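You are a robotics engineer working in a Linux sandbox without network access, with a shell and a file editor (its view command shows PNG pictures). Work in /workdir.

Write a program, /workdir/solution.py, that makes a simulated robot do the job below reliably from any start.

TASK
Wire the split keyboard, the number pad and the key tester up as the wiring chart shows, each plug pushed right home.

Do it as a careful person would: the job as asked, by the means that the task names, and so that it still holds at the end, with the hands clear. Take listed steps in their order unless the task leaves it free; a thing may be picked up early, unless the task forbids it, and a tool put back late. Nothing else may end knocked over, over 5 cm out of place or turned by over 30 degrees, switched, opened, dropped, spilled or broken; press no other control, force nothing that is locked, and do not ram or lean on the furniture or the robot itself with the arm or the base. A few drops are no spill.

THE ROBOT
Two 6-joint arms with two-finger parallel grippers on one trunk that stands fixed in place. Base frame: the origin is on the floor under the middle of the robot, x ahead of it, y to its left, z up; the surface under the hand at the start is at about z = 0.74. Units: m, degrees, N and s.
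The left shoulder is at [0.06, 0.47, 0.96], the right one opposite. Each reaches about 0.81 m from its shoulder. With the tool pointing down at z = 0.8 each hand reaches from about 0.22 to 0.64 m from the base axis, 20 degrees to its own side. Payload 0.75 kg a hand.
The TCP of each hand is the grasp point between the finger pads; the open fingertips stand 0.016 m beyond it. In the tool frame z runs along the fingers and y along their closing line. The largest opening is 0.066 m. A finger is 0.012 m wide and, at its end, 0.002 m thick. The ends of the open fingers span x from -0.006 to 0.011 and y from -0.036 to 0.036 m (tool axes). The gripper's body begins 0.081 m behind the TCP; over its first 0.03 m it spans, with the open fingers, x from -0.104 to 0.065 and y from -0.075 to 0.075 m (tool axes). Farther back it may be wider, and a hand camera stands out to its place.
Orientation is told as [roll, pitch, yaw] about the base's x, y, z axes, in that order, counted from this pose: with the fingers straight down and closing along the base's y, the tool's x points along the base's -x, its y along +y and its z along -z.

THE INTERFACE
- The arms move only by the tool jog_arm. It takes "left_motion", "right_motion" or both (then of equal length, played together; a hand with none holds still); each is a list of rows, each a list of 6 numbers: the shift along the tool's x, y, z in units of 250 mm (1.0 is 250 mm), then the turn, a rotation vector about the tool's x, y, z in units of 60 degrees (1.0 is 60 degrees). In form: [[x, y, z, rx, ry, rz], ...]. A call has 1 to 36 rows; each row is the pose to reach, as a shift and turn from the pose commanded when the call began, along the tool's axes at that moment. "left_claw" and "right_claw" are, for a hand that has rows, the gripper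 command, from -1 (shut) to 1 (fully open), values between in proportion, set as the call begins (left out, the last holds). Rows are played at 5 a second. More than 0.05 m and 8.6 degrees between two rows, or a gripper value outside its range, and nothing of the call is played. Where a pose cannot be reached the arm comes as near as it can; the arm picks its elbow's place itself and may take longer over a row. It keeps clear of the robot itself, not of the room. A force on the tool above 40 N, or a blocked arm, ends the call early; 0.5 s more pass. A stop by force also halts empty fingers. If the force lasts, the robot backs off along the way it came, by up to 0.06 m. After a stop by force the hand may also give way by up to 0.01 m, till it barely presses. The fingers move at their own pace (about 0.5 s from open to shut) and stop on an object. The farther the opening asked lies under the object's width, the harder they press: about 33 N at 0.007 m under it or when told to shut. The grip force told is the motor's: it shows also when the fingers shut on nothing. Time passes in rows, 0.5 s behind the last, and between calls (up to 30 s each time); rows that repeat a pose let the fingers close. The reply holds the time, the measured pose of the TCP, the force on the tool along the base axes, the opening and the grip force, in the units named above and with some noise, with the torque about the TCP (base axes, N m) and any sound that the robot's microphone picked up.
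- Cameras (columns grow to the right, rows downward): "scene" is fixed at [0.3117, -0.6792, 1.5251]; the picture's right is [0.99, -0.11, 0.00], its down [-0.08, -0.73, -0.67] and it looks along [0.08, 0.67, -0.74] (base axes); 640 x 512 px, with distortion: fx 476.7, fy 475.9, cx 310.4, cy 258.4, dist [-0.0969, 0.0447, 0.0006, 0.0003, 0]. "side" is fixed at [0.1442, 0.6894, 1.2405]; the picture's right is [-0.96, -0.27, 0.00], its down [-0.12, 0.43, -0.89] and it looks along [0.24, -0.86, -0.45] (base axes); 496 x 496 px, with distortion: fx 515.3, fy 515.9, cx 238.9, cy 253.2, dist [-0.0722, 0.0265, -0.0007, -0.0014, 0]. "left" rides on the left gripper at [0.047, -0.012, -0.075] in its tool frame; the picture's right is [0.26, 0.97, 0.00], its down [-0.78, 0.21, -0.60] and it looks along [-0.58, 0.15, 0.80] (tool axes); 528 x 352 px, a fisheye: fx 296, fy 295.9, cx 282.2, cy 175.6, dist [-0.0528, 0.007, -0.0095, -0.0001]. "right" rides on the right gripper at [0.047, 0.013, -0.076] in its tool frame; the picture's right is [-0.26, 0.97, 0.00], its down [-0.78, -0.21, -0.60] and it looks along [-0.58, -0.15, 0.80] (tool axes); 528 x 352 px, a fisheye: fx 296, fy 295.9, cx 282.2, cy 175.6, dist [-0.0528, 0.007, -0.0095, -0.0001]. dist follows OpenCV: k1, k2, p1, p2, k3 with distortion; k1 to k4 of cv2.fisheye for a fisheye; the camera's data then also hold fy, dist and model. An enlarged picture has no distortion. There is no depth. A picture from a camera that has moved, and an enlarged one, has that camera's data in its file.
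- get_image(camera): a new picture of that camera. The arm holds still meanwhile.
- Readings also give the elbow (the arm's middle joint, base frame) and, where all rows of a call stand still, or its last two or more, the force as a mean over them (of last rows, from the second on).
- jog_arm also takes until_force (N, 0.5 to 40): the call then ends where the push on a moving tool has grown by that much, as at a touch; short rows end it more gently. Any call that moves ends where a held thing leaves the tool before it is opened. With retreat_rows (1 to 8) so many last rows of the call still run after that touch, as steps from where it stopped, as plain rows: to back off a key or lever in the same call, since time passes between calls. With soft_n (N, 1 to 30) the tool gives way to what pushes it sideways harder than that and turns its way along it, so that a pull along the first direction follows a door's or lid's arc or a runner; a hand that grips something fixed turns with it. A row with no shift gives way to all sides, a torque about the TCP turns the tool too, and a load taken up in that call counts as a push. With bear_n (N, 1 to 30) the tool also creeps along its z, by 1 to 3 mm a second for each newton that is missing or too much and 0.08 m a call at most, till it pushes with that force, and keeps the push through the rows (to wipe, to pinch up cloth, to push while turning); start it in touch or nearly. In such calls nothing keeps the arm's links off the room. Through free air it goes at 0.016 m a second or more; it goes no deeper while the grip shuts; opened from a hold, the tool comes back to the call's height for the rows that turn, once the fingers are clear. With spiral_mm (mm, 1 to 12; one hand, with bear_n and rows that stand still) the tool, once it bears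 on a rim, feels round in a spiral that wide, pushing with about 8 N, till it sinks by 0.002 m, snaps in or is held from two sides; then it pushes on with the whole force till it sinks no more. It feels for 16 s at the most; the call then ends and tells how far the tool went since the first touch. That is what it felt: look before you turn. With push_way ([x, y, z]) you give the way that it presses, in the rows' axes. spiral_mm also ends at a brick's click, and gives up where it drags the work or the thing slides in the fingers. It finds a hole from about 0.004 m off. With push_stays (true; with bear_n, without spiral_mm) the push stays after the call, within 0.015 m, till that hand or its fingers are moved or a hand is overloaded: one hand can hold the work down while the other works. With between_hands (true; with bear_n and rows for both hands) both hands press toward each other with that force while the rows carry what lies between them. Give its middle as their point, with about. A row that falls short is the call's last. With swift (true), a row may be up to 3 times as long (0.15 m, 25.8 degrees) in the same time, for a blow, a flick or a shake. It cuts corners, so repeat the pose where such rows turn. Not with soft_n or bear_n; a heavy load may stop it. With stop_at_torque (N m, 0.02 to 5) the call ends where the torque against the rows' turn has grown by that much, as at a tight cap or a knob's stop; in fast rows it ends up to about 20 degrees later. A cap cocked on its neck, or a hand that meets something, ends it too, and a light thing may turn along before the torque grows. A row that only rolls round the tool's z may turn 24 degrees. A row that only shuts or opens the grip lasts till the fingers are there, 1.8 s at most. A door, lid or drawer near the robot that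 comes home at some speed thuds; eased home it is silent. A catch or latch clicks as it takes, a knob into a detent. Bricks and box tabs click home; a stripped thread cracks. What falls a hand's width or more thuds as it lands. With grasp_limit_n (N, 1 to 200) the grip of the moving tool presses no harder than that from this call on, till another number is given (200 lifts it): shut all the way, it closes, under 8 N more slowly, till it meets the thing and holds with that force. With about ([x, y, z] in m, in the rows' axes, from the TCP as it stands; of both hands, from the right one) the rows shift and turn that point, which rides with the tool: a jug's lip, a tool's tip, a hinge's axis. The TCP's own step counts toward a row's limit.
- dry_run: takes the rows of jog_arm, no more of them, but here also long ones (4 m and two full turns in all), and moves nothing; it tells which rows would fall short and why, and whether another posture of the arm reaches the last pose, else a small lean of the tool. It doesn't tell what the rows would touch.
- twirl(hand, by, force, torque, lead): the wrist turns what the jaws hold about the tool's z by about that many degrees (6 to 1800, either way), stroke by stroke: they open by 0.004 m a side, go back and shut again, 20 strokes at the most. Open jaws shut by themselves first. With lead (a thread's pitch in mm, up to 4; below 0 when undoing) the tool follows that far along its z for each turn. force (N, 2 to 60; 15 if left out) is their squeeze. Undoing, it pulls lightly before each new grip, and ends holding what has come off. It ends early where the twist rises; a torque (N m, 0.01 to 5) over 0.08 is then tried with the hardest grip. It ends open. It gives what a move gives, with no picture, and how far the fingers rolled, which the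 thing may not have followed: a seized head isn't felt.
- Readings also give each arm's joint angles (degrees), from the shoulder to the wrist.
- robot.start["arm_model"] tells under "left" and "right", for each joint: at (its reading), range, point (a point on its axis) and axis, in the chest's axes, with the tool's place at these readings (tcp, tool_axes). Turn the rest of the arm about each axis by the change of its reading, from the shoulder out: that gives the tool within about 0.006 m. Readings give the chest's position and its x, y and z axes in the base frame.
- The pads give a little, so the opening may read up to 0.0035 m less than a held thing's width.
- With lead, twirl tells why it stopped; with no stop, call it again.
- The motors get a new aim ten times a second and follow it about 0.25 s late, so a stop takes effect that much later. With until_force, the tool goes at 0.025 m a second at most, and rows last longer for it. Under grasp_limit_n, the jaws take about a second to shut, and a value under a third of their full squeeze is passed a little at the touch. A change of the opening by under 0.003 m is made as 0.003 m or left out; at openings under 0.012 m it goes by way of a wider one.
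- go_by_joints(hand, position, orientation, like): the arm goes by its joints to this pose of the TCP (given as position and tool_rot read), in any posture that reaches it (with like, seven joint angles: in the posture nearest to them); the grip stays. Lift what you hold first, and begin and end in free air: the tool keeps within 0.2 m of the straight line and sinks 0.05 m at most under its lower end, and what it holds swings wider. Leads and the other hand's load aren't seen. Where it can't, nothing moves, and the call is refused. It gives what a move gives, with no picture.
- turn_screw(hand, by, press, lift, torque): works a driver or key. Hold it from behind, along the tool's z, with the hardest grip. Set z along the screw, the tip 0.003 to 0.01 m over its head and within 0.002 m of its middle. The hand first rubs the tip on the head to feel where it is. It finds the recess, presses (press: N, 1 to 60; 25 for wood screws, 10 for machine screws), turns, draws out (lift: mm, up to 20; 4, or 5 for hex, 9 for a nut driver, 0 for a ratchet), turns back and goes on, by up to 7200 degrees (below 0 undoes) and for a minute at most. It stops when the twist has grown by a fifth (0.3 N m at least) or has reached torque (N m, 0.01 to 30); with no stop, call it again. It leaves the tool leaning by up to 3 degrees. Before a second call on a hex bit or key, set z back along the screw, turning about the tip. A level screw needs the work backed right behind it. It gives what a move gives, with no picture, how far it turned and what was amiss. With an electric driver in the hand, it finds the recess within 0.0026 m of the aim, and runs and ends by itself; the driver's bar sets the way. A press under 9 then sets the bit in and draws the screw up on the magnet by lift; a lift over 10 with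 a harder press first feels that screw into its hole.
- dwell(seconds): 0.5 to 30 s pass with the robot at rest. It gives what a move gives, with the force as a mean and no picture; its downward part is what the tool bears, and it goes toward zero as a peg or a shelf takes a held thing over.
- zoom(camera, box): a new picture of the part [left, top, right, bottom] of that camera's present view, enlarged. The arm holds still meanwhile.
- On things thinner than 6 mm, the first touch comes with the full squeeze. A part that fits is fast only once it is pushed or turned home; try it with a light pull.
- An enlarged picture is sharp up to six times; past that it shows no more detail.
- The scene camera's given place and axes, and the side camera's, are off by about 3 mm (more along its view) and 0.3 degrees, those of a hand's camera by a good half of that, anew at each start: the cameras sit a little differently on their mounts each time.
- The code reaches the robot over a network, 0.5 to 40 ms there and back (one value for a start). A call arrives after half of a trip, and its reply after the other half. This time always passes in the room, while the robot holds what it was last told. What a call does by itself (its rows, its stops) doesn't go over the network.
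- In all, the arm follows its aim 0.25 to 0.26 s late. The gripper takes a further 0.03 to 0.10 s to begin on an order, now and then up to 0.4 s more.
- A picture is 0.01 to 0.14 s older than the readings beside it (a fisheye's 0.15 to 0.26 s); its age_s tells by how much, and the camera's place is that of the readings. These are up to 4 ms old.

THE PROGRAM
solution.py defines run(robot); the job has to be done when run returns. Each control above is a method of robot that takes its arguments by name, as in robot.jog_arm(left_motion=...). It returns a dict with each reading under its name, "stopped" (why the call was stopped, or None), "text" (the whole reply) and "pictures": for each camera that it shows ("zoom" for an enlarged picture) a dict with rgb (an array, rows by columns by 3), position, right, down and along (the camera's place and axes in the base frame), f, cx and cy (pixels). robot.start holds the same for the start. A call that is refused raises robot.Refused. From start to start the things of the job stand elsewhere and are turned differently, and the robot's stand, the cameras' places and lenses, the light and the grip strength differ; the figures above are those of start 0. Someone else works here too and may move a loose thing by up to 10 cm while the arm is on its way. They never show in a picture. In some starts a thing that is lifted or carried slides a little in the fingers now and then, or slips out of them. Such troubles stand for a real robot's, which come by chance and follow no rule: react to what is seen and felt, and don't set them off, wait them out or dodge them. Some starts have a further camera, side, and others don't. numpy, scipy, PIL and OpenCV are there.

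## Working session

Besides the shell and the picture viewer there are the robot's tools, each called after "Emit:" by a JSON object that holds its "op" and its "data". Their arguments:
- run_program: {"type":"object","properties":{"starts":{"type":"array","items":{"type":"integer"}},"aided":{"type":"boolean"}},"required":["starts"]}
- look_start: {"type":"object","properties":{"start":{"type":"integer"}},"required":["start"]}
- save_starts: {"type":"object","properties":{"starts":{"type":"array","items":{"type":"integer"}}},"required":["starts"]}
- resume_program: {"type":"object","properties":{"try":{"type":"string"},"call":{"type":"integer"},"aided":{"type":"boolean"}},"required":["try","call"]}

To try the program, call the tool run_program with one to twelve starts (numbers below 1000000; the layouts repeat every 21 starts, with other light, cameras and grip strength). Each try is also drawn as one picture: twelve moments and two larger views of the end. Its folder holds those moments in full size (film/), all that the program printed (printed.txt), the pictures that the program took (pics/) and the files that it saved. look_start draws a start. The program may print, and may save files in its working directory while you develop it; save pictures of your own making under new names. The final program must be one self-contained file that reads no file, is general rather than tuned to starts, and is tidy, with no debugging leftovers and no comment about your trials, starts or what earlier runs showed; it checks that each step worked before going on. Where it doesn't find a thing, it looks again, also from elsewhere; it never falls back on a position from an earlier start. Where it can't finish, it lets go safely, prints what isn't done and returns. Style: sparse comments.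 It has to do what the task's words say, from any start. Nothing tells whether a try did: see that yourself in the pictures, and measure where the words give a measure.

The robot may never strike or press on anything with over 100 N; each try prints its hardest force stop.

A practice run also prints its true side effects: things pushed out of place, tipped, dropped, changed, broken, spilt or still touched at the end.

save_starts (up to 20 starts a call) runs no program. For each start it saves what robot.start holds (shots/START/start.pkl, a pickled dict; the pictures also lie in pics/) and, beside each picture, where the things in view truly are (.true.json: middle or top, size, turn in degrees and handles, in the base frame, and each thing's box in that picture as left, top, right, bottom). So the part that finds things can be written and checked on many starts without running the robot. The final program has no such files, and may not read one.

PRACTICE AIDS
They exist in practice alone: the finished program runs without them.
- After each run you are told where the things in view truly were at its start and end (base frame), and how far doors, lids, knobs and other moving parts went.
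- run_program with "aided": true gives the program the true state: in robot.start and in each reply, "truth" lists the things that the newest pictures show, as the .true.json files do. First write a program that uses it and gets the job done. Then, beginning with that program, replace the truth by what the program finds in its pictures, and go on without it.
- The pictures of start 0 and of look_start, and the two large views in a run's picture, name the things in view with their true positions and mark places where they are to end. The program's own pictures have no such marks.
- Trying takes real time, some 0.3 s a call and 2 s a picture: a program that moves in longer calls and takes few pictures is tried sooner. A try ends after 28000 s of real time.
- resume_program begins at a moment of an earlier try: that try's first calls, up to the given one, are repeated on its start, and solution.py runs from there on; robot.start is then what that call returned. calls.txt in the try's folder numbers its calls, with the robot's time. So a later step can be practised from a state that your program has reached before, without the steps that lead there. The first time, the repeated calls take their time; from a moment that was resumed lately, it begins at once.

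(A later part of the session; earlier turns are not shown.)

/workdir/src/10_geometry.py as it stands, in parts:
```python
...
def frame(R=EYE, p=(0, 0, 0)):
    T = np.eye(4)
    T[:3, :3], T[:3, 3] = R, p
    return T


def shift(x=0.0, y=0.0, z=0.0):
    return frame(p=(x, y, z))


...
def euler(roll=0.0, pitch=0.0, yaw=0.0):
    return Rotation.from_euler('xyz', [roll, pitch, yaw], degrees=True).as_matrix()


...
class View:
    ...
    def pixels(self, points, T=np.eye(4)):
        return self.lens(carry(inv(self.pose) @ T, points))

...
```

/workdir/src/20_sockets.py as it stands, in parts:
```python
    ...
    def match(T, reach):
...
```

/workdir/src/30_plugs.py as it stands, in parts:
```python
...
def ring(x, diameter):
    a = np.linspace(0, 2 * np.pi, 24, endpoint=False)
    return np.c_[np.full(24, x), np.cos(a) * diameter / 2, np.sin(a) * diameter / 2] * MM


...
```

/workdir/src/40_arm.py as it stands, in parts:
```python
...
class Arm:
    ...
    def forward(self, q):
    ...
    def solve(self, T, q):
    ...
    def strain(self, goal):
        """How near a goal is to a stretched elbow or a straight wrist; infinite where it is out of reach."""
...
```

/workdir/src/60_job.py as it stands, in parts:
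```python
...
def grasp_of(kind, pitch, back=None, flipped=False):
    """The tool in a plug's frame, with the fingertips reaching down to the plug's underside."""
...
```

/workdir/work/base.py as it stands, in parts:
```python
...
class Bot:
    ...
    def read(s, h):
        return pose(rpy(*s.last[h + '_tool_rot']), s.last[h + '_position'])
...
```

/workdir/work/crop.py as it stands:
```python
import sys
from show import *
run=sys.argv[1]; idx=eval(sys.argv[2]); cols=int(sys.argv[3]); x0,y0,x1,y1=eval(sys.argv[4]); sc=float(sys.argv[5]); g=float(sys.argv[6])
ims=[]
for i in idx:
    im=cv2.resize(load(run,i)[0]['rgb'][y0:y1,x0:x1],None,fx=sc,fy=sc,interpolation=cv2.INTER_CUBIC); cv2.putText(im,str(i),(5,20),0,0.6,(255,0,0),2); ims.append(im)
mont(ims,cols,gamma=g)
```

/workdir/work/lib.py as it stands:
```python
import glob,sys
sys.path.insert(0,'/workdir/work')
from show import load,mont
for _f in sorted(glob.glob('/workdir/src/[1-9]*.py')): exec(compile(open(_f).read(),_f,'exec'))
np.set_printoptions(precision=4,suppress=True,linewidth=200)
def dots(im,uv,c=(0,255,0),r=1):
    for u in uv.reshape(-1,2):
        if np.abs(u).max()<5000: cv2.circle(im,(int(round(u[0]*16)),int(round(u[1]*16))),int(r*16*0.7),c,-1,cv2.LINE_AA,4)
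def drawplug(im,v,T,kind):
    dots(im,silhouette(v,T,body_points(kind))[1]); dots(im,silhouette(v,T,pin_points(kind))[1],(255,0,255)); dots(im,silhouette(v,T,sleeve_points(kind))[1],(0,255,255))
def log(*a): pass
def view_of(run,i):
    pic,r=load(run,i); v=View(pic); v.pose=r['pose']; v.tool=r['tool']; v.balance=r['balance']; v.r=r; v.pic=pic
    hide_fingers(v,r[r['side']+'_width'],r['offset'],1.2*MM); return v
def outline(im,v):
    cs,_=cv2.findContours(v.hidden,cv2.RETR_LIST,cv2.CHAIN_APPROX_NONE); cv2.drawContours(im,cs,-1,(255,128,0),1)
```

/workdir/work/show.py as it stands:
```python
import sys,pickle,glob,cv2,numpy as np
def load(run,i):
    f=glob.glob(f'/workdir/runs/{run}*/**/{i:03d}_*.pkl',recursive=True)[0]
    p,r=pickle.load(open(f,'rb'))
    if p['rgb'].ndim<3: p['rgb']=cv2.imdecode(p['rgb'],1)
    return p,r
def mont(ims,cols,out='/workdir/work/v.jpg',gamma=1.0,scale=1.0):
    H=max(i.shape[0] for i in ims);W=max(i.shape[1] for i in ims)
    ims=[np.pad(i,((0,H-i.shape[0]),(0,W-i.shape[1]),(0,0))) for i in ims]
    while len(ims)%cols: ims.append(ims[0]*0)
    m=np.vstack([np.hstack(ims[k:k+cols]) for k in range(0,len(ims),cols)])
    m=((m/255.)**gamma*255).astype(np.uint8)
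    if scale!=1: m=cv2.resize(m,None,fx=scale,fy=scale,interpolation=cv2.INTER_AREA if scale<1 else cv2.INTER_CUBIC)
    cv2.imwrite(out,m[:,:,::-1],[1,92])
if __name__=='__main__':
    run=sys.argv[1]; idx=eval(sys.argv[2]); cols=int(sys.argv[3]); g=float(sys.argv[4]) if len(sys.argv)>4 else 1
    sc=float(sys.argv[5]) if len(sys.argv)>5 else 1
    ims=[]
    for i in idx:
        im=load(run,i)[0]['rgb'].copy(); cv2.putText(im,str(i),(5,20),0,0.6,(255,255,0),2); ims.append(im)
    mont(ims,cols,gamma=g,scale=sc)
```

View /workdir/work/v.jpg

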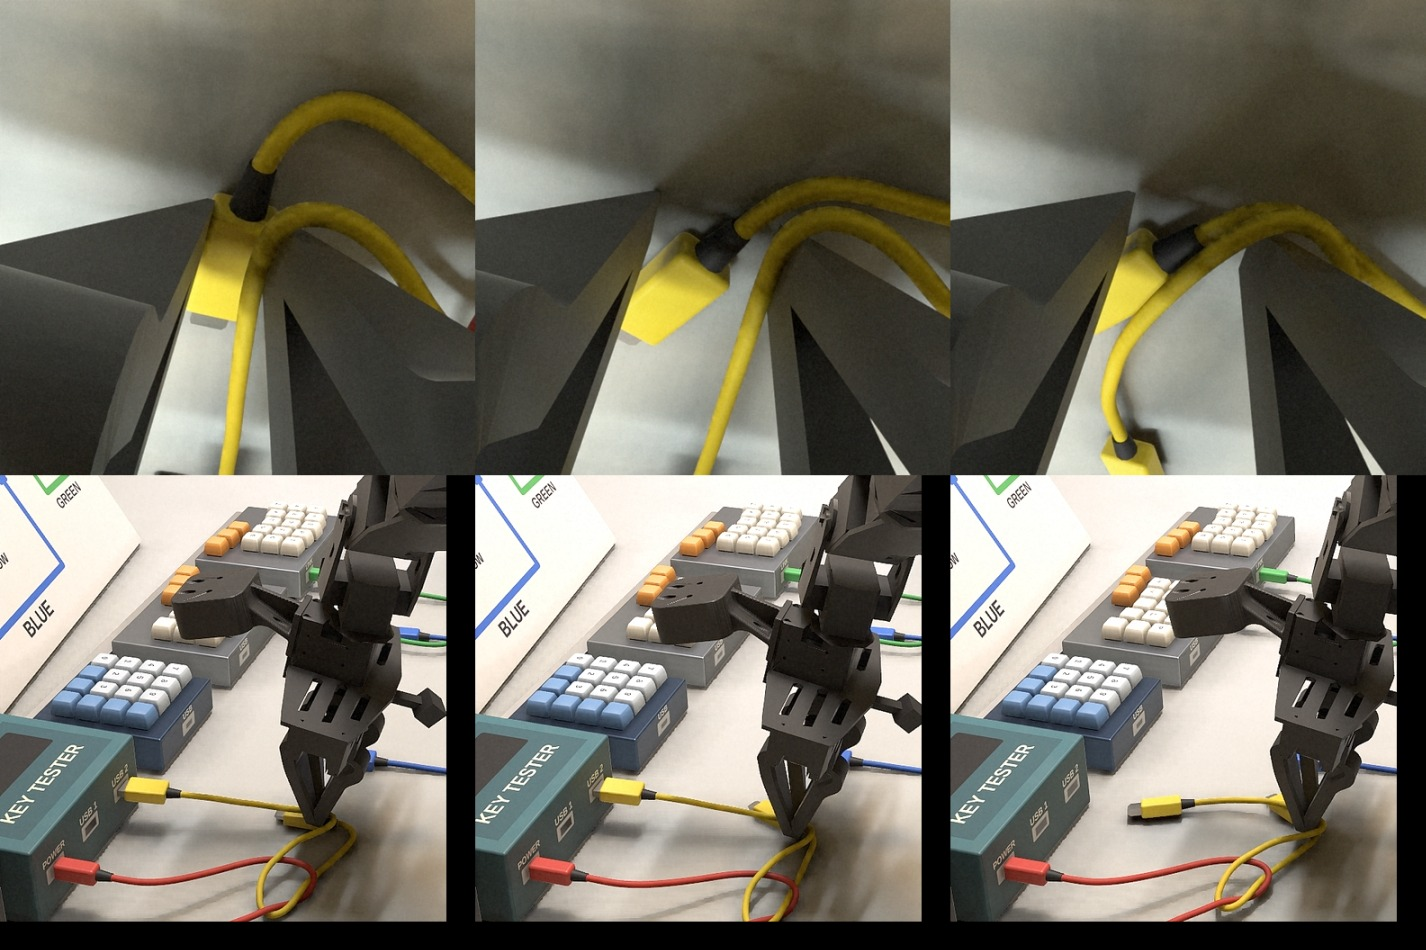

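```bash
cd /workdir && ls shots/0 shots/0/pics && python3 - <<'EOF'
import json,glob,numpy as np
for s in range(21):
    things={}
    for f in glob.glob(f'shots/{s}/**/*.true.json',recursive=True):
        d=json.load(open(f))
        d=d if isinstance(d,list) else d.get('things',d)
        for t in d:
            m=t.get('middle') or t.get('top')
            things[(t['name'],tuple(np.round(m,3)))]=t
    out=[]
    for (n,m),t in sorted(things.items(), key=lambda kv:-kv[0][1][1]):
        if 'plug' in n: out.append('%s(%d,%d,%d|%d)'%(n[0].upper(),m[0]*1e3,m[1]*1e3,m[2]*1e3-740,t.get('turn',t.get('turned',0))+90))
    dev=[ '%s(%d,%d)'%(n[:3],m[0]*1e3,m[1]*1e3) for (n,m),t in sorted(things.items(), key=lambda kv:-kv[0][1][1]) if 'plug' not in n and 'cable' not in n]
    print(s,' '.join(out),'\n    ',' '.join(dev))
EOF
```

```text
shots/0:
pics
start.pkl

shots/0/pics:
000_left.json
000_left.png
000_left.true.json
000_right.json
000_right.png
000_right.true.json
000_scene.json
000_scene.png
000_scene.true.json
000_side.json
000_side.png
000_side.true.jsonTraceback (most recent call last):
  File "<stdin>", line 9, in <module>
    return _wrapfunc(a, 'round', decimals=decimals, out=out)
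    return _wrapit(obj, method, *args, **kwds)
    result = getattr(arr, method)(*args, **kwds)
TypeError: unsupported operand type(s) for *: 'NoneType' and 'float'
```

```bash
cd /workdir && python3 -c "
import json;d=json.load(open('shots/0/pics/000_scene.true.json'));print(json.dumps(d)[:900])"; ls work
```

```text
{"time_s": 0.0, "things": [{"name": "red cable", "centre": [0.319, 0.101, 0.743], "corners": [[0.273, 0.13, 0.742], [0.277, 0.067, 0.742], [0.396, 0.055, 0.745], [0.39, 0.155, 0.745]], "top_z": 0.745, "box": [247, 217, 307, 253]}, {"name": "red plug", "centre": [0.41, 0.156, 0.745], "size": [0.011, 0.011, 0.045], "yaw": -87.0, "tilt": 90, "foot_top_z": [0.74, 0.751], "box": [299, 214, 318, 220]}, {"name": "red plug", "centre": [0.416, 0.056, 0.745], "size": [0.011, 0.011, 0.045], "yaw": -87.0, "tilt": 90, "foot_top_z": [0.74, 0.751], "box": [306, 243, 326, 250]}, {"name": "yellow cable", "centre": [0.321, 0.167, 0.744], "corners": [[0.274, 0.141, 0.746], [0.384, 0.103, 0.744], [0.404, 0.2, 0.745], [0.288, 0.209, 0.742]], "top_z": 0.746, "box": [247, 204, 303, 234]}, {"name": "yellow plug", "centre": [0.424, 0.196, 0.744], "size": [0.016, 0.009, 0.044], "yaw": -102.0, "tilt": 90, "foot_to
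base.py
build.sh
cal1.py
cal2.py
cal3.py
cal4.py
cal5.py
cal6.py
cal7.py
cal8.py
crop.py
d1.py
d2.py
d3.py
d4.py
d5.py
d6.py
d7.py
d8.py
dev.py
exp.py
hands.jpg
kin.py
lib.py
m.py
scenes0.jpg
scenes1.jpg
scenes2.jpg
scenes3.jpg
show.py
t.py
v.jpg
v2.jpg
```

```bash
cd /workdir && cat > work/truth.py <<'EOF'
import json,glob,numpy as np
def truth(s):
    things={}
    for f in glob.glob(f'/workdir/shots/{s}/pics/*.true.json'):
        for t in json.load(open(f))['things']:
            things[(t['name'],tuple(t['centre']))]=t
    return sorted(things.values(), key=lambda t:-t['centre'][1])
if __name__=='__main__':
  for s in range(21):
    T=truth(s); out=[]
    for t in T:
        n,m=t['name'],t['centre']
        if 'plug' in n: out.append('%s%s(%d,%d,%d|%d)'%(n[0].upper(),{0.016:'a',0.013:'c'}.get(t['size'][0],''),m[0]*1e3,m[1]*1e3,round(m[2]*1e3-740),t['yaw']+90))
    dev=[ '%s(%d,%d)'%(t['name'][:3],t['centre'][0]*1e3,t['centre'][1]*1e3) for t in T if 'plug' not in t['name'] and 'cable' not in t['name']]
    print(s,' '.join(out),'\n    ',' '.join(dev))
EOF
python3 work/truth.py
```

```text
0 Ya(424,196,4|-12) R(410,156,5|3) Yc(402,99,4|-12) R(416,56,5|3) Ba(374,-21,4|5) Bc(391,-210,4|6) G(396,-289,5|17) G(426,-384,5|17) 
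     pow(538,249) key(538,128) num(528,-15) mai(535,-157)
1 R(391,384,5|17) Ya(432,341,4|-6) R(423,296,5|18) Yc(420,241,4|-4) Ba(441,163,4|-31) Bc(341,2,4|-31) G(365,-182,5|10) G(383,-280,5|10) 
     pow(544,345) key(538,223) num(537,79) mai(536,-56)
2 R(370,225,5|12) Ya(386,169,4|7) R(391,127,5|12) Yc(397,70,4|7) Ba(371,12,4|-10) G(352,-124,5|29) Bc(327,-186,5|-19) G(397,-217,5|27) 
     pow(541,289) key(546,171) num(548,36) mai(541,-107)
3 R(471,165,5|-5) Ya(421,122,4|16) R(462,66,5|-5) Yc(441,22,4|14) Ba(447,-17,4|8) Bc(471,-204,4|8) G(408,-245,5|22) G(445,-338,5|22) 
     pow(576,254) key(582,132) num(591,-18) mai(598,-153)
4 R(395,218,5|33) Ya(473,168,4|5) R(477,145,5|34) Yc(453,71,5|10) Ba(435,37,4|-19) Bc(387,-146,4|-18) G(455,-245,5|-12) G(435,-343,5|-12) 
     pow(598,300) key(581,167) num(598,36) mai(579,-103)
5 R(451,278,5|3) R(438,184,5|1) Ya(463,118,4|-20) Yc(446,26,4|-19) Ba(467,-49,4|4) G(378,-193,5|8) Bc(479,-238,4|4) G(392,-292,5|7) 
     pow(579,255) key(587,132) num(587,-2) mai(581,-145)
6 R(453,338,5|-7) R(441,239,5|-7) Ya(454,196,4|-6) Yc(443,96,4|-6) Ba(466,30,4|-28) Bc(377,-136,4|-28) G(452,-235,5|-8) G(438,-334,5|-8) 
     pow(579,300) key(579,167) num(598,36) mai(583,-99)
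7 R(380,222,5|20) Ya(420,175,4|0) R(414,128,5|20) Ba(339,116,5|21) Yc(368,67,4|-7) Bc(402,-56,4|24) G(407,-250,5|-24) G(365,-341,5|-24) 
     pow(522,294) key(548,175) num(535,41) mai(537,-105)
8 R(416,394,5|-2) R(413,294,5|-2) Ya(365,216,4|16) Yc(391,121,4|13) Ba(304,69,4|15) Bc(380,-88,4|26) G(400,-191,5|-18) G(369,-286,5|-18) 
     key(542,236) num(548,86) mai(540,-46) sec(544,-200)
9 R(427,359,5|9) R(443,261,5|9) Ya(425,216,4|2) Yc(427,116,4|2) Ba(402,79,4|-19) Bc(341,-100,4|-19) G(428,-211,5|6) G(437,-310,5|6) 
     pow(523,360) key(543,229) num(548,86) mai(543,-58)
10 R(367,200,5|-3) Ya(429,106,4|3) R(363,99,6|-6) Yc(433,6,4|3) Ba(387,-43,4|-3) Bc(374,-232,4|-3) G(419,-264,5|-1) G(417,-364,5|-1) 
     pow(522,248) key(529,123) num(548,-14) mai(537,-148)
11 R(409,309,5|-4) R(401,209,5|-4) Ya(415,169,4|-22) Ba(363,120,4|7) Yc(381,70,4|-18) Bc(377,-72,4|5) G(427,-229,5|2) G(430,-329,5|2) 
     pow(533,305) key(539,187) num(547,56) mai(548,-103)
12 R(425,225,5|-7) Ya(445,186,4|-7) R(412,126,5|-8) Yc(430,87,4|-7) Ba(314,29,4|24) Bc(389,-144,4|24) G(332,-242,5|34) G(388,-325,5|34) 
     pow(535,302) key(535,182) num(528,49) mai(531,-93)
13 R(410,290,5|-4) Ya(474,205,4|-15) R(403,190,5|-4) Yc(446,109,4|-15) Ba(413,66,4|24) Bc(474,-112,4|23) G(432,-176,5|-38) G(366,-242,5|-36) 
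     pow(576,338) key(581,217) mai(582,-48) sec(586,-207)
14 R(429,361,5|9) R(445,262,5|9) Ya(483,210,4|-2) Ba(477,158,4|-6) Yc(478,110,4|-2) Bc(454,-30,4|-6) G(410,-91,5|31) G(461,-176,5|31) 
     pow(591,355) key(589,232) num(573,96) mai(571,-45)
15 R(465,437,5|-7) R(453,338,5|-7) Ya(497,269,4|-28) Yc(450,181,4|-27) Ba(461,111,4|6) G(456,-25,5|-22) Bc(480,-78,4|6) G(419,-118,5|-22) 
     pow(589,393) key(593,267) mai(570,-5) sec(580,-174)
16 R(440,165,5|-28) Ya(399,136,4|11) R(383,62,5|-36) Yc(407,21,4|6) Ba(440,-36,4|-11) G(443,-186,5|-7) Bc(404,-221,4|-11) G(431,-285,5|-7) 
     key(542,126) num(548,-14) mai(543,-147) sec(537,-309)
17 R(367,166,5|-2) Ya(429,142,4|3) R(356,77,6|0) Yc(433,42,4|2) Ba(415,-49,4|-6) Bc(395,-237,4|-6) G(389,-279,5|5) G(397,-379,5|5) 
     key(537,121) num(548,-14) mai(539,-146) sec(531,-322)
18 R(385,159,5|-24) Ya(410,120,4|2) R(329,62,6|-32) Yc(412,20,4|2) Ba(397,-33,4|1) Bc(399,-222,4|1) G(425,-281,5|4) G(433,-381,5|4) 
     pow(548,250) key(531,129) num(544,-17) mai(548,-153)
19 R(416,257,5|19) Ya(395,214,5|-16) R(448,162,5|18) Yc(360,119,5|-17) Ba(425,86,4|-1) Bc(421,-103,4|-1) G(409,-155,5|7) G(422,-254,5|7) 
     pow(548,250) num(536,-26) mai(523,-163) sec(529,-312)
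20 R(416,159,5|17) Ya(475,113,4|2) R(446,63,5|16) Yc(475,14,4|0) Ba(500,-83,4|0) G(444,-157,5|-23) G(405,-250,5|-22) Bc(501,-273,4|1) 
     pow(590,245) key(577,120) num(575,-13) mai(598,-153)
```

```bash
cd /workdir/work && cat > k1.py <<'EOF'
from lib import *
import pickle
class R: pass
r=R(); r.start=pickle.load(open('/workdir/shots/0/start.pkl','rb'))
rig=Rig(r)
L,Rt=rig.arms
print(np.degrees(L.limits))
for x in (0.5,0.55):
  for y in (0.09,0.04,-0.017,-0.06):
    for arm in (L,):
        out=[]
        for p in range(-12,-49,-6):
            T=shift(x,y,0.754)@grasp_of('usb_c',p)
            q=np.degrees(arm.solve(T,arm.q0)); ok=norm(gap(arm.forward(np.radians(q))[0],T))<1e-3
            out.append('%d:e%d w%d f%d c%.1f'%(p,q[2],q[4],q[3],arm.strain(T)) if ok else '%d:-'%p)
        print(x,y,arm.side,' | '.join(out))
EOF
python3 k1.py
```

```text
[[-175.  175.]
 [-104.   70.]
 [   2.  178.]
 [-175.  175.]
 [-105.  126.]
 [-175.  175.]]
0.5 0.09 left -12:e64 w55 f-10 c0.0 | -18:e70 w48 f-17 c0.0 | -24:e75 w42 f-26 c0.0 | -30:e80 w38 f-37 c0.0 | -36:e83 w36 f-50 c0.0 | -42:e86 w36 f-63 c0.0 | -48:e89 w38 f-76 c0.0
0.5 0.04 left -12:e46 w64 f-9 c0.0 | -18:e54 w57 f-16 c0.0 | -24:e60 w51 f-24 c0.0 | -30:e65 w46 f-33 c0.0 | -36:e69 w43 f-44 c0.0 | -42:e73 w42 f-55 c0.0 | -48:e75 w43 f-66 c0.0
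0.5 -0.017 left -12:- | -18:- | -24:e32 w65 f-21 cinf | -30:e41 w58 f-29 cinf | -36:e47 w54 f-37 cinf | -42:e52 w51 f-47 c0.0 | -48:e55 w50 f-57 c0.0
0.5 -0.06 left -12:- | -18:- | -24:- | -30:- | -36:- | -42:e18 w65 f-40 cinf | -48:e29 w60 f-49 cinf
0.55 0.09 left -12:e46 w63 f-8 c0.0 | -18:e55 w55 f-14 c0.0 | -24:e62 w47 f-22 c0.0 | -30:e67 w42 f-32 c0.0 | -36:e72 w38 f-44 c0.0 | -42:e76 w36 f-57 c0.0 | -48:e79 w36 f-71 c0.0
0.55 0.04 left -12:- | -18:e31 w67 f-13 cinf | -24:e42 w58 f-20 cinf | -30:e50 w51 f-28 c0.0 | -36:e56 w46 f-38 c0.0 | -42:e61 w43 f-50 c0.0 | -48:e65 w42 f-62 c0.0
0.55 -0.017 left -12:- | -18:- | -24:- | -30:- | -36:e21 w62 f-32 cinf | -42:e33 w55 f-41 cinf | -48:e40 w51 f-51 cinf
0.55 -0.06 left -12:- | -18:- | -24:- | -30:- | -36:- | -42:- | -48:-
```

```bash
cd /workdir/work && cat > k1.py <<'EOF'
from lib import *
import pickle
class R: pass
for s in (0,3,5,20):
  r=R(); r.start=pickle.load(open(f'/workdir/shots/{s}/start.pkl','rb'))
  rig=Rig(r); print(s, r.start['chest position'], rig.arms[0].pivots[:2].round(3).tolist(), rig.arms[1].pivots[0].round(3))
L,Rt=rig.arms
for x,z,kind in ((0.5,0.754,'usb_c'),(0.55,0.754,'usb_c'),(0.44,0.744,'usb_c'),(0.51,0.744,'usb_c')):
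  for y in (0.06,0.03,0,-0.03,-0.06):
    for arm in (L,):
        out=[]
        for p in range(-12,-49,-6):
            T=shift(x,y,z)@grasp_of(kind,p)
            q=np.degrees(arm.solve(T,arm.q0)); ok=norm(gap(arm.forward(np.radians(q))[0],T))<1e-3
            out.append('%d:s%d e%d'%(p,q[1],q[2]) if ok else '%d:-'%p)
        print(x,y,' | '.join(out))
EOF
python3 k1.py
```

```text
0 [-0.0, 0.0001, 0.9601] [[0.06, 0.47, 0.912], [0.06, 0.47, 0.96]] [ 0.06  -0.47   0.912]
3 [-0.0, 0.0001, 0.9599] [[0.06, 0.47, 0.912], [0.06, 0.47, 0.96]] [ 0.06  -0.47   0.912]
5 [0.0002, 0.0, 0.96] [[0.06, 0.47, 0.912], [0.06, 0.47, 0.96]] [ 0.06  -0.47   0.912]
20 [-0.0, -0.0001, 0.96] [[0.06, 0.47, 0.912], [0.06, 0.47, 0.96]] [ 0.06  -0.47   0.912]
0.5 0.06 -12:s56 e54 | -18:s53 e61 | -24:s51 e67 | -30:s50 e72 | -36:s50 e75 | -42:s50 e79 | -48:s50 e81
0.5 0.03 -12:s63 e41 | -18:s59 e50 | -24:s56 e57 | -30:s55 e62 | -36:s54 e66 | -42:s54 e70 | -48:s54 e72
0.5 0 -12:- | -18:s67 e33 | -24:s63 e43 | -30:s61 e50 | -36:s59 e55 | -42:s59 e59 | -48:s59 e62
0.5 -0.03 -12:- | -18:- | -24:s78 e12 | -30:s70 e32 | -36:s67 e40 | -42:s65 e45 | -48:s65 e49
0.5 -0.06 -12:- | -18:- | -24:- | -30:- | -36:- | -42:s78 e19 | -48:s75 e29
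0.55 0.06 -12:s69 e29 | -18:s63 e43 | -24:s59 e51 | -30:s57 e58 | -36:s55 e63 | -42:s55 e68 | -48:s55 e71
0.55 0.03 -12:- | -18:s74 e20 | -24:s66 e37 | -30:s63 e46 | -36:s61 e53 | -42:s60 e57 | -48:s59 e61
0.55 0 -12:- | -18:- | -24:- | -30:s72 e26 | -36:s68 e37 | -42:s66 e44 | -48:s65 e49
0.55 -0.03 -12:- | -18:- | -24:- | -30:- | -36:- | -42:s79 e18 | -48:s74 e30
0.55 -0.06 -12:- | -18:- | -24:- | -30:- | -36:- | -42:- | -48:-
0.44 0.06 -12:s49 e71 | -18:s47 e76 | -24:s46 e80 | -30:s46 e83 | -36:s46 e86 | -42:s46 e88 | -48:s48 e90
0.44 0.03 -12:s54 e62 | -18:s52 e67 | -24:s50 e71 | -30:s50 e75 | -36:s50 e78 | -42:s50 e80 | -48:s51 e82
0.44 0 -12:s60 e49 | -18:s57 e56 | -24:s55 e61 | -30:s54 e65 | -36:s54 e68 | -42:s54 e71 | -48:s55 e72
0.44 -0.03 -12:s69 e31 | -18:s65 e41 | -24:s62 e48 | -30:s60 e53 | -36:s60 e57 | -42:s60 e59 | -48:s60 e62
0.44 -0.06 -12:- | -18:- | -24:s73 e25 | -30:s69 e35 | -36:s67 e41 | -42:s67 e45 | -48:s67 e48
0.51 0.06 -12:s59 e51 | -18:s56 e58 | -24:s54 e64 | -30:s52 e69 | -36:s52 e73 | -42:s52 e76 | -48:s52 e79
0.51 0.03 -12:s67 e36 | -18:s62 e46 | -24:s59 e53 | -30:s57 e59 | -36:s56 e64 | -42:s56 e67 | -48:s56 e70
0.51 0 -12:- | -18:s72 e26 | -24:s66 e39 | -30:s63 e46 | -36:s62 e52 | -42:s61 e56 | -48:s61 e59
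0.51 -0.03 -12:- | -18:- | -24:- | -30:s74 e24 | -36:s70 e35 | -42:s68 e41 | -48:s68 e46
0.51 -0.06 -12:- | -18:- | -24:- | -30:- | -36:- | -42:- | -48:s80 e20
```

```bash
cd /workdir && sed -n 419,470p runs/013_start0/log.txt | cut -c1-330
```

```text
JOB second half LINK [428.7 -382.8 740.9] [5.9 -0.4 -35.9] right -16 0
pic 91 call 355 t 419
    cand jack [494.8 -278.9 754.3] [0.1 -0.1 0.9] 0.85 1.00 0.97 1.00
  sockets jack [494.8 -279.   754.2] 0.9 [1.9 0.8 0. ]
pic 92 call 358 t 423
  plug green jack [437. -383.6 739. ] [-0.9 -0.1 -35.4] 1.79 ['0.99']
pic 93 call 360 t 425
  plug green jack [437.7 -384. 740.8] [-2.9 -2. -34.7] 1.80 ['0.76']
  down [-2.2 0.4 -6.1]
  down [-1.6 0.6 -4.4]
   [364 jog_arm t=429.6] stops so far: 1, the hardest at 40 N stopped in row 1 (right hand): the force on the tool passed its limit at 40 N (the readings are from after the stop); the commanded pose is now the measured one
  grip 9.0 33.5
pic 94 call 366 t 432
  hand [-6.9 0.2 16.6] [0.4 16.5 -0.2] 0.86 1
pic 95 call 368 t 434
  hand [-6.7 0.4 16.2] [-0. 17. 0.] 0.83 1
  sock [1.5 -0.2 -0.3] 0.92 1.00 [97.6 48.7] TIP [-21.8 -2.7 5.6] [-0.3 -0.2 0.5]
pic 96 call 370 t 436
  hand [-6.7 0.2 16.3] [0. 16.8 -0.3] 0.84 1
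  sock [-0.5 0.2 0. ] 0.91 1.00 [97.5 37.4] TIP [-9.9 -3.3 3.6] [0.2 -0.7 -0.4]
pic 97 call 373 t 438
  hand [-6.7 0.3 16.3] [0.1 16.8 0. ] 0.89 1
  sock [0.4 0.2 0.1] 0.90 0.98 [95.2 46. ] TIP [-4.5 1.2 0.8] [0.4 -0.7 -0.2]
  glide -6.5 [-4.5 1.2 0.8]
  glide -4.5 [-5.1 0.8 -0.6]
pic 98 call 376 t 441
  hand [-6.6 0.3 16.2] [0.2 17. -0.1] 0.81 1
  sock [0. -0.4 -0.2] 0.87 0.94 [93.9 44. ] TIP [-3.1 0.1 0.2] [0.8 -0.5 -0.7]
  glide -3.5 [-3.1 0.1 0.2]
pic 99 call 378 t 443
  hand [-6.6 0.2 16.1] [0.1 17.1 -0.3] 0.86 1
  sock [-0.1 0.2 0.2] 0.83 0.96 [90.1 35.3] TIP [-0.7 -0.7 0.8] [0.8 -0.7 -1. ]
  press 3 [-0.7 -0.7 0.8] [-1.3 -1. 0. ]
pic 100 call 380 t 444
  hand [-6.6 0.3 16.2] [0.1 16.9 -0.1] 0.92 1
  sock [-0.1 -0. 0.2] 0.83 0.97 [89.2 32.6] TIP [0.5 0.4 0.6] [-0. 0.1 0.3]
  press 7 [0.5 0.4 0.6] [-3.4 -2.2 -0.9]
pic 101 call 382 t 445
  hand [-6.3 0.4 15.7] [0.1 18. -0. ] 0.83 1
  sock [0. 0. -0.2] 0.82 0.95 [89.9 34. ] TIP [0.6 0.4 -0. ] [-0.2 1.2 0.4]
  press 11 [0.6 0.4 -0. ] [-8.3 -0.4 -1. ]
pic 102 call 384 t 447
  hand [-6.4 0.3 15.8] [0.1 17.7 -0.1] 0.84 1
  sock [0.1 0.1 -0.2] 0.86 1.00 [91.7 33.2] TIP [1. 0.3 -0.3] [-0.1 -0.3 -0.2]
  press 15 [1. 0.3 -0.3] [-7.4 0. -6.1]
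  press 18 [3.8 0.3 -0.1] [-10. 0.8 -4.6]
  press 21 [7. 0.1 0.9] [-13.7 1.2 -4.5]
  press 24 [8.9 0.4 -0.1] [-16.7 -0.2 -4.7]
   [388 jog_arm t=452.2] heard: snap
  pressed 24 [13.6 0.3 0.8] 1
pic 103 call 395 t 460
  check second half LINK 0.82 1.00 [92.5 62.7] [1.5 -0.2 -2.3] [-0.5 0.1 0. ]
```

```bash
cd /workdir && sed -n 329,402p runs/013_start0/log.txt | cut -c1-200
```

```text
JOB main half LINK [398. -287. 742.] [-0.7 -0.3 17.7] right -8 0
pic 71 call 283 t 337
    cand jack [495.3 -199.9 755. ] [-0.2 -0. 0.8] 0.85 1.00 0.97 1.00
  sockets jack [495.3 -199.8  755. ] 0.8 [2. 0.7 0. ]
pic 72 call 286 t 340
  plug green jack [405.3 -287.7 736.9] [-3.5 -0.8 18.8] 1.77 ['0.95']
pic 73 call 288 t 342
  plug green jack [404.6 -287.9 742. ] [-2.6 0.7 18.8] 1.80 ['0.72']
  down [-2. -0.7 -7.9]
  down [0.8 -1.1 -2.5]
  grip 9.0 32.9
pic 74 call 294 t 349
  hand [-14.1 -0.1 17.7] [-0. 19.8 -0.3] 0.84 5
pic 75 call 296 t 352
  hand [-14.1 -0.2 17.6] [-0. 17.7 -0.2] 0.79 1
  sock [3.1 -0.1 -1.5] 0.92 0.94 [96.2 54.7] TIP [-26. 0.9 1.1] [0.2 -1.5 0.1]
pic 76 call 298 t 353
  hand [-14.1 -0.2 17.3] [0. 15.7 -0.2] 0.73 1
  sock [-0.6 -0. 0.1] 0.81 0.89 [87.5 55.6] TIP [-13.5 0.3 -0.6] [0. -1.3 0. ]
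pic 77 call 301 t 356
  hand [-15.8 -0.7 19.6] [0. 13.6 -0.2] 0.76 2
  sock [-0.4 -0.1 -0. ] 0.85 0.93 [92.4 45.3] TIP [-3.8 0.1 -0.9] [0.2 -2.4 0. ]
  glide -6.5 [-3.8 0.1 -0.9]
  glide -4.5 [-2.1 -0.5 0.8]
pic 78 call 304 t 359
  hand [-15.7 -0.7 19.3] [0.1 12.1 -0.2] 0.76 1
  sock [0.1 -0.2 -0. ] 0.93 1.00 [98.2 41.8] TIP [-2.3 0.1 1.4] [0.2 -4.4 -0.1]
  glide -3.5 [-2.3 0.1 1.4]
  glide -3 [-2.5 -0.3 0.4]
pic 79 call 307 t 362
  hand [-15.6 -0.7 19. ] [0.1 10.6 -0.2] 0.74 1
  sock [0.2 0.1 0.1] 0.89 0.92 [97.2 43. ] TIP [-0.5 -0.1 -0.4] [0.2 -5.9 -0.2]
  press 3 [-0.5 -0.1 -0.4] [-1.9 -1.8 1.3]
  press 7 [3.5 -2.8 1.3] [-3.3 -2.7 0.8]
  press 11 [3.6 -2.2 0.5] [-9.8 -2.6 2.1]
  press 15 [3.8 -2.2 0.2] [-14.9 -3.1 4.5]
  press 18 [3.8 -2. 0.2] [-18.5 -2.2 2.1]
  press 21 [3.9 -1.9 0.1] [-21.1 -2.8 2.7]
  press 24 [3.9 -1.8 0. ] [-24.3 -1.9 2.2]
  press 27 [3.8 -1.5 0.1] [-27.7 -2.2 2.6]
  press 30 [3.8 -1.4 0. ] [-30.1 -1.5 2.7]
  pressed 30 [3.9 -1.3 -0.1] 0
pic 80 call 320 t 377
  hand [-15.4 -0.7 18.7] [0.1 9.9 -0.1] 0.73 1
  sock [-0.9 -0.1 -0. ] 0.93 1.00 [98.3 34.5] TIP [-8.8 -2.5 1.3] [0.1 -1. 0. ]
pic 81 call 323 t 380
  hand [-11.9 0.2 13.6] [0. 7.6 0.1] 0.76 3
  sock [-0.2 0.3 0.6] 0.91 0.97 [95. 57.7] TIP [-11. 1.2 4.4] [-0.2 -2.3 -0.2]
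  glide -6.5 [-11. 1.2 4.4]
  glide -4.5 [-6.4 -1.4 -1.9]
pic 82 call 326 t 383
  hand [-12. 0.3 13.4] [0. 6.2 0.3] 0.78 1
  sock [-0. 0.1 0.4] 0.89 0.97 [95.4 54.1] TIP [-3.7 0. -0.1] [-0.2 -3.6 -0.8]
  glide -3.5 [-3.7 0. -0.1]
pic 83 call 328 t 384
  hand [-12.1 0.2 13.6] [0.1 6.5 0.2] 0.73 4
  sock [-0. -0.1 -0.4] 0.88 0.96 [94.3 45.6] TIP [0.4 0.2 0.1] [-0.1 -3.7 -1. ]
  press 3 [0.4 0.2 0.1] [-3. -2.1 1.6]
pic 84 call 330 t 386
  hand [-12. 0.2 13.4] [0.1 6.3 0.2] 0.89 1
  sock [-0.4 0.1 0.9] 0.85 0.96 [91.9 44.2] TIP [2. -0.2 -1.4] [0. -0.3 -0.4]
  press 7 [2. -0.2 -1.4] [-3.4 0. -1.3]
pic 85 call 332 t 387
  hand [-12.2 0.2 13.6] [-0. 5.5 0.2] 0.89 1
  sock [-0.1 0.2 -0. ] 0.86 0.98 [92.7 42.2] TIP [2.9 -0.1 -1.2] [-0.4 -0.8 -0.1]
  press 11 [2.9 -0.1 -1.2] [-6.7 -0.6 -2.1]
  press 15 [4.3 -0.2 -1.1] [-9.7 -0.6 -4.2]
  press 18 [7.5 -0.4 -0.4] [-11.4 1.6 -5.3]
  press 21 [9.4 -0.5 -0.6] [-14. 0.2 -4.9]
   [336 jog_arm t=392.4] heard: snap
  pressed 21 [14. -0.6 -0.1] 1
pic 86 call 342 t 399
  check main half LINK 0.90 1.00 [92. 61.7] [1. -0.1 -1.9] [-0.3 0.1 0. ]
pic 87 call 346 t 404
```

```bash
cd /workdir && python3 work/crop.py 013 "[74,76,77,79,81,84,94,97]" 4 "110,40,430,500" 1.1 0.7
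```

```text
(no output)
```

View /workdir/work/v.jpg

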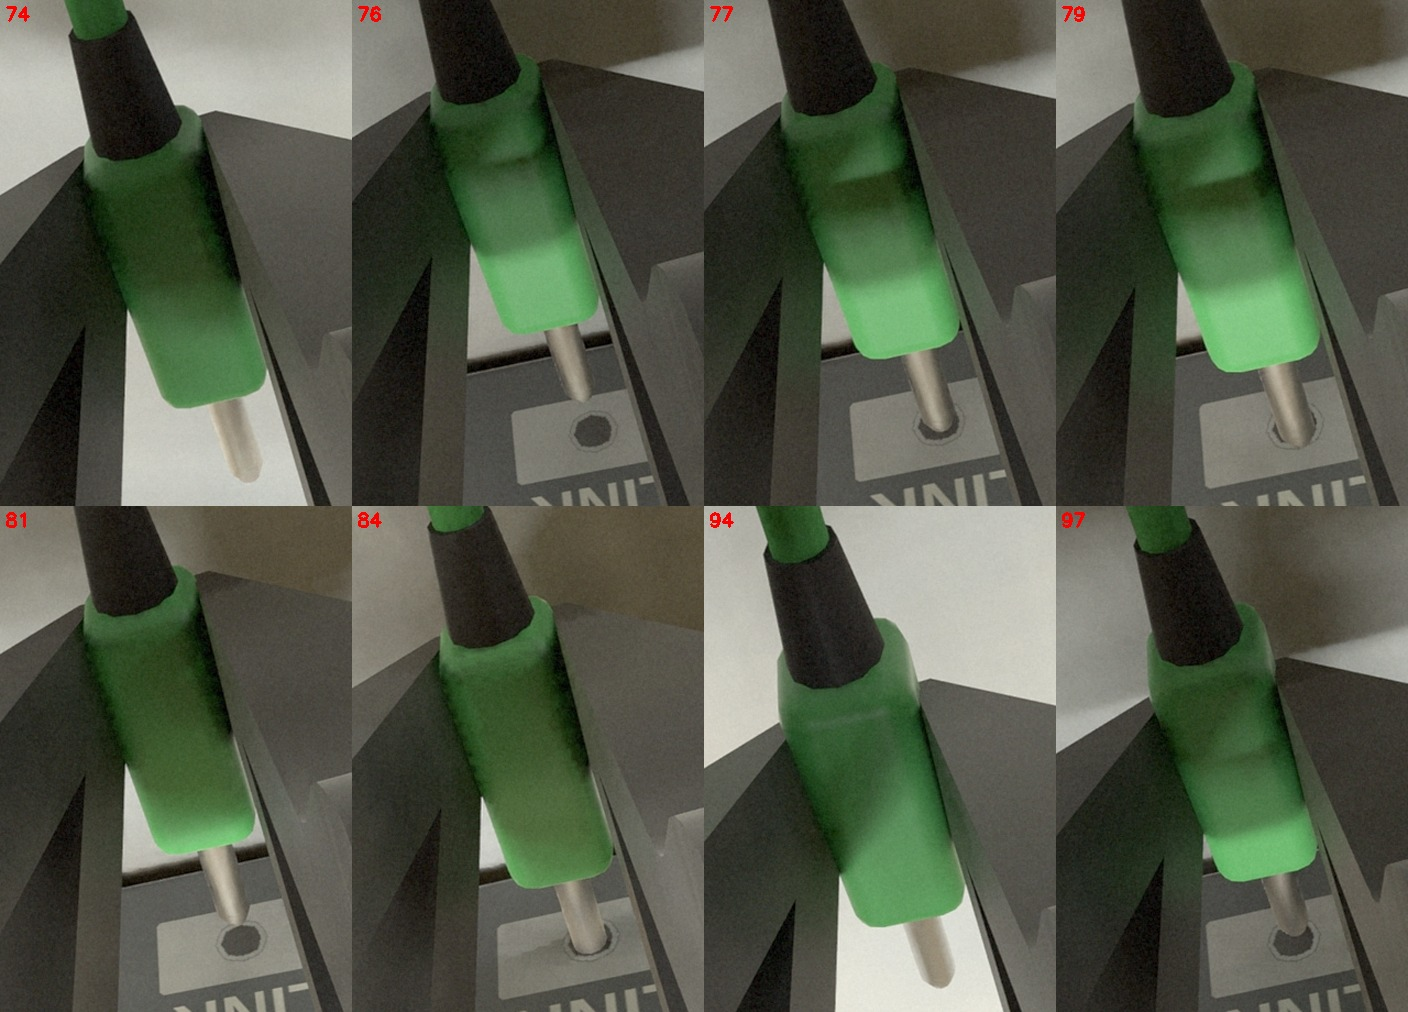

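```bash
cd /workdir/work && cat > s1.py <<'EOF'
from lib import *
import re
L=open('/workdir/runs/013_start0/log.txt').read().split('\n')
items=[];job=None
for i,l in enumerate(L):
    if l.startswith('JOB'): job=l
    m=re.match(r'pic (\d+)',l)
    if m and L[i+1].startswith('  hand'):
        v=[float(x) for x in re.findall(r'-?\d+\.?\d*',L[i+1])]
        name=re.match(r'JOB (.*?) \[',job).group(1)
        kind={'OUT':'barrel','POWER':'barrel','1':'usb_a','2':'usb_a','USB':'usb_c','LINK':'jack'}[name.split()[-1]]
        items.append((int(m.group(1)),CHART[name],kind,frame(FINGERS_DOWN@euler(*v[3:6]),np.array(v[:3])*MM),name))
if __name__=='__main__':
    ims=[];seen=set()
    for i,c,k,H,name in items:
        if name in seen: continue
        seen.add(name)
        v=view_of('013',i); im=(255*(v.rgb/255)**0.6).astype(np.uint8); T=v.tool@H
        drawplug(im,v,T,k); dots(im,v.pixels(ring(-36,4),T),(255,0,0)); outline(im,v); ims.append(im[:,80:450])
    mont(ims,4)
EOF
python3 s1.py
```

```text
(no output)
```

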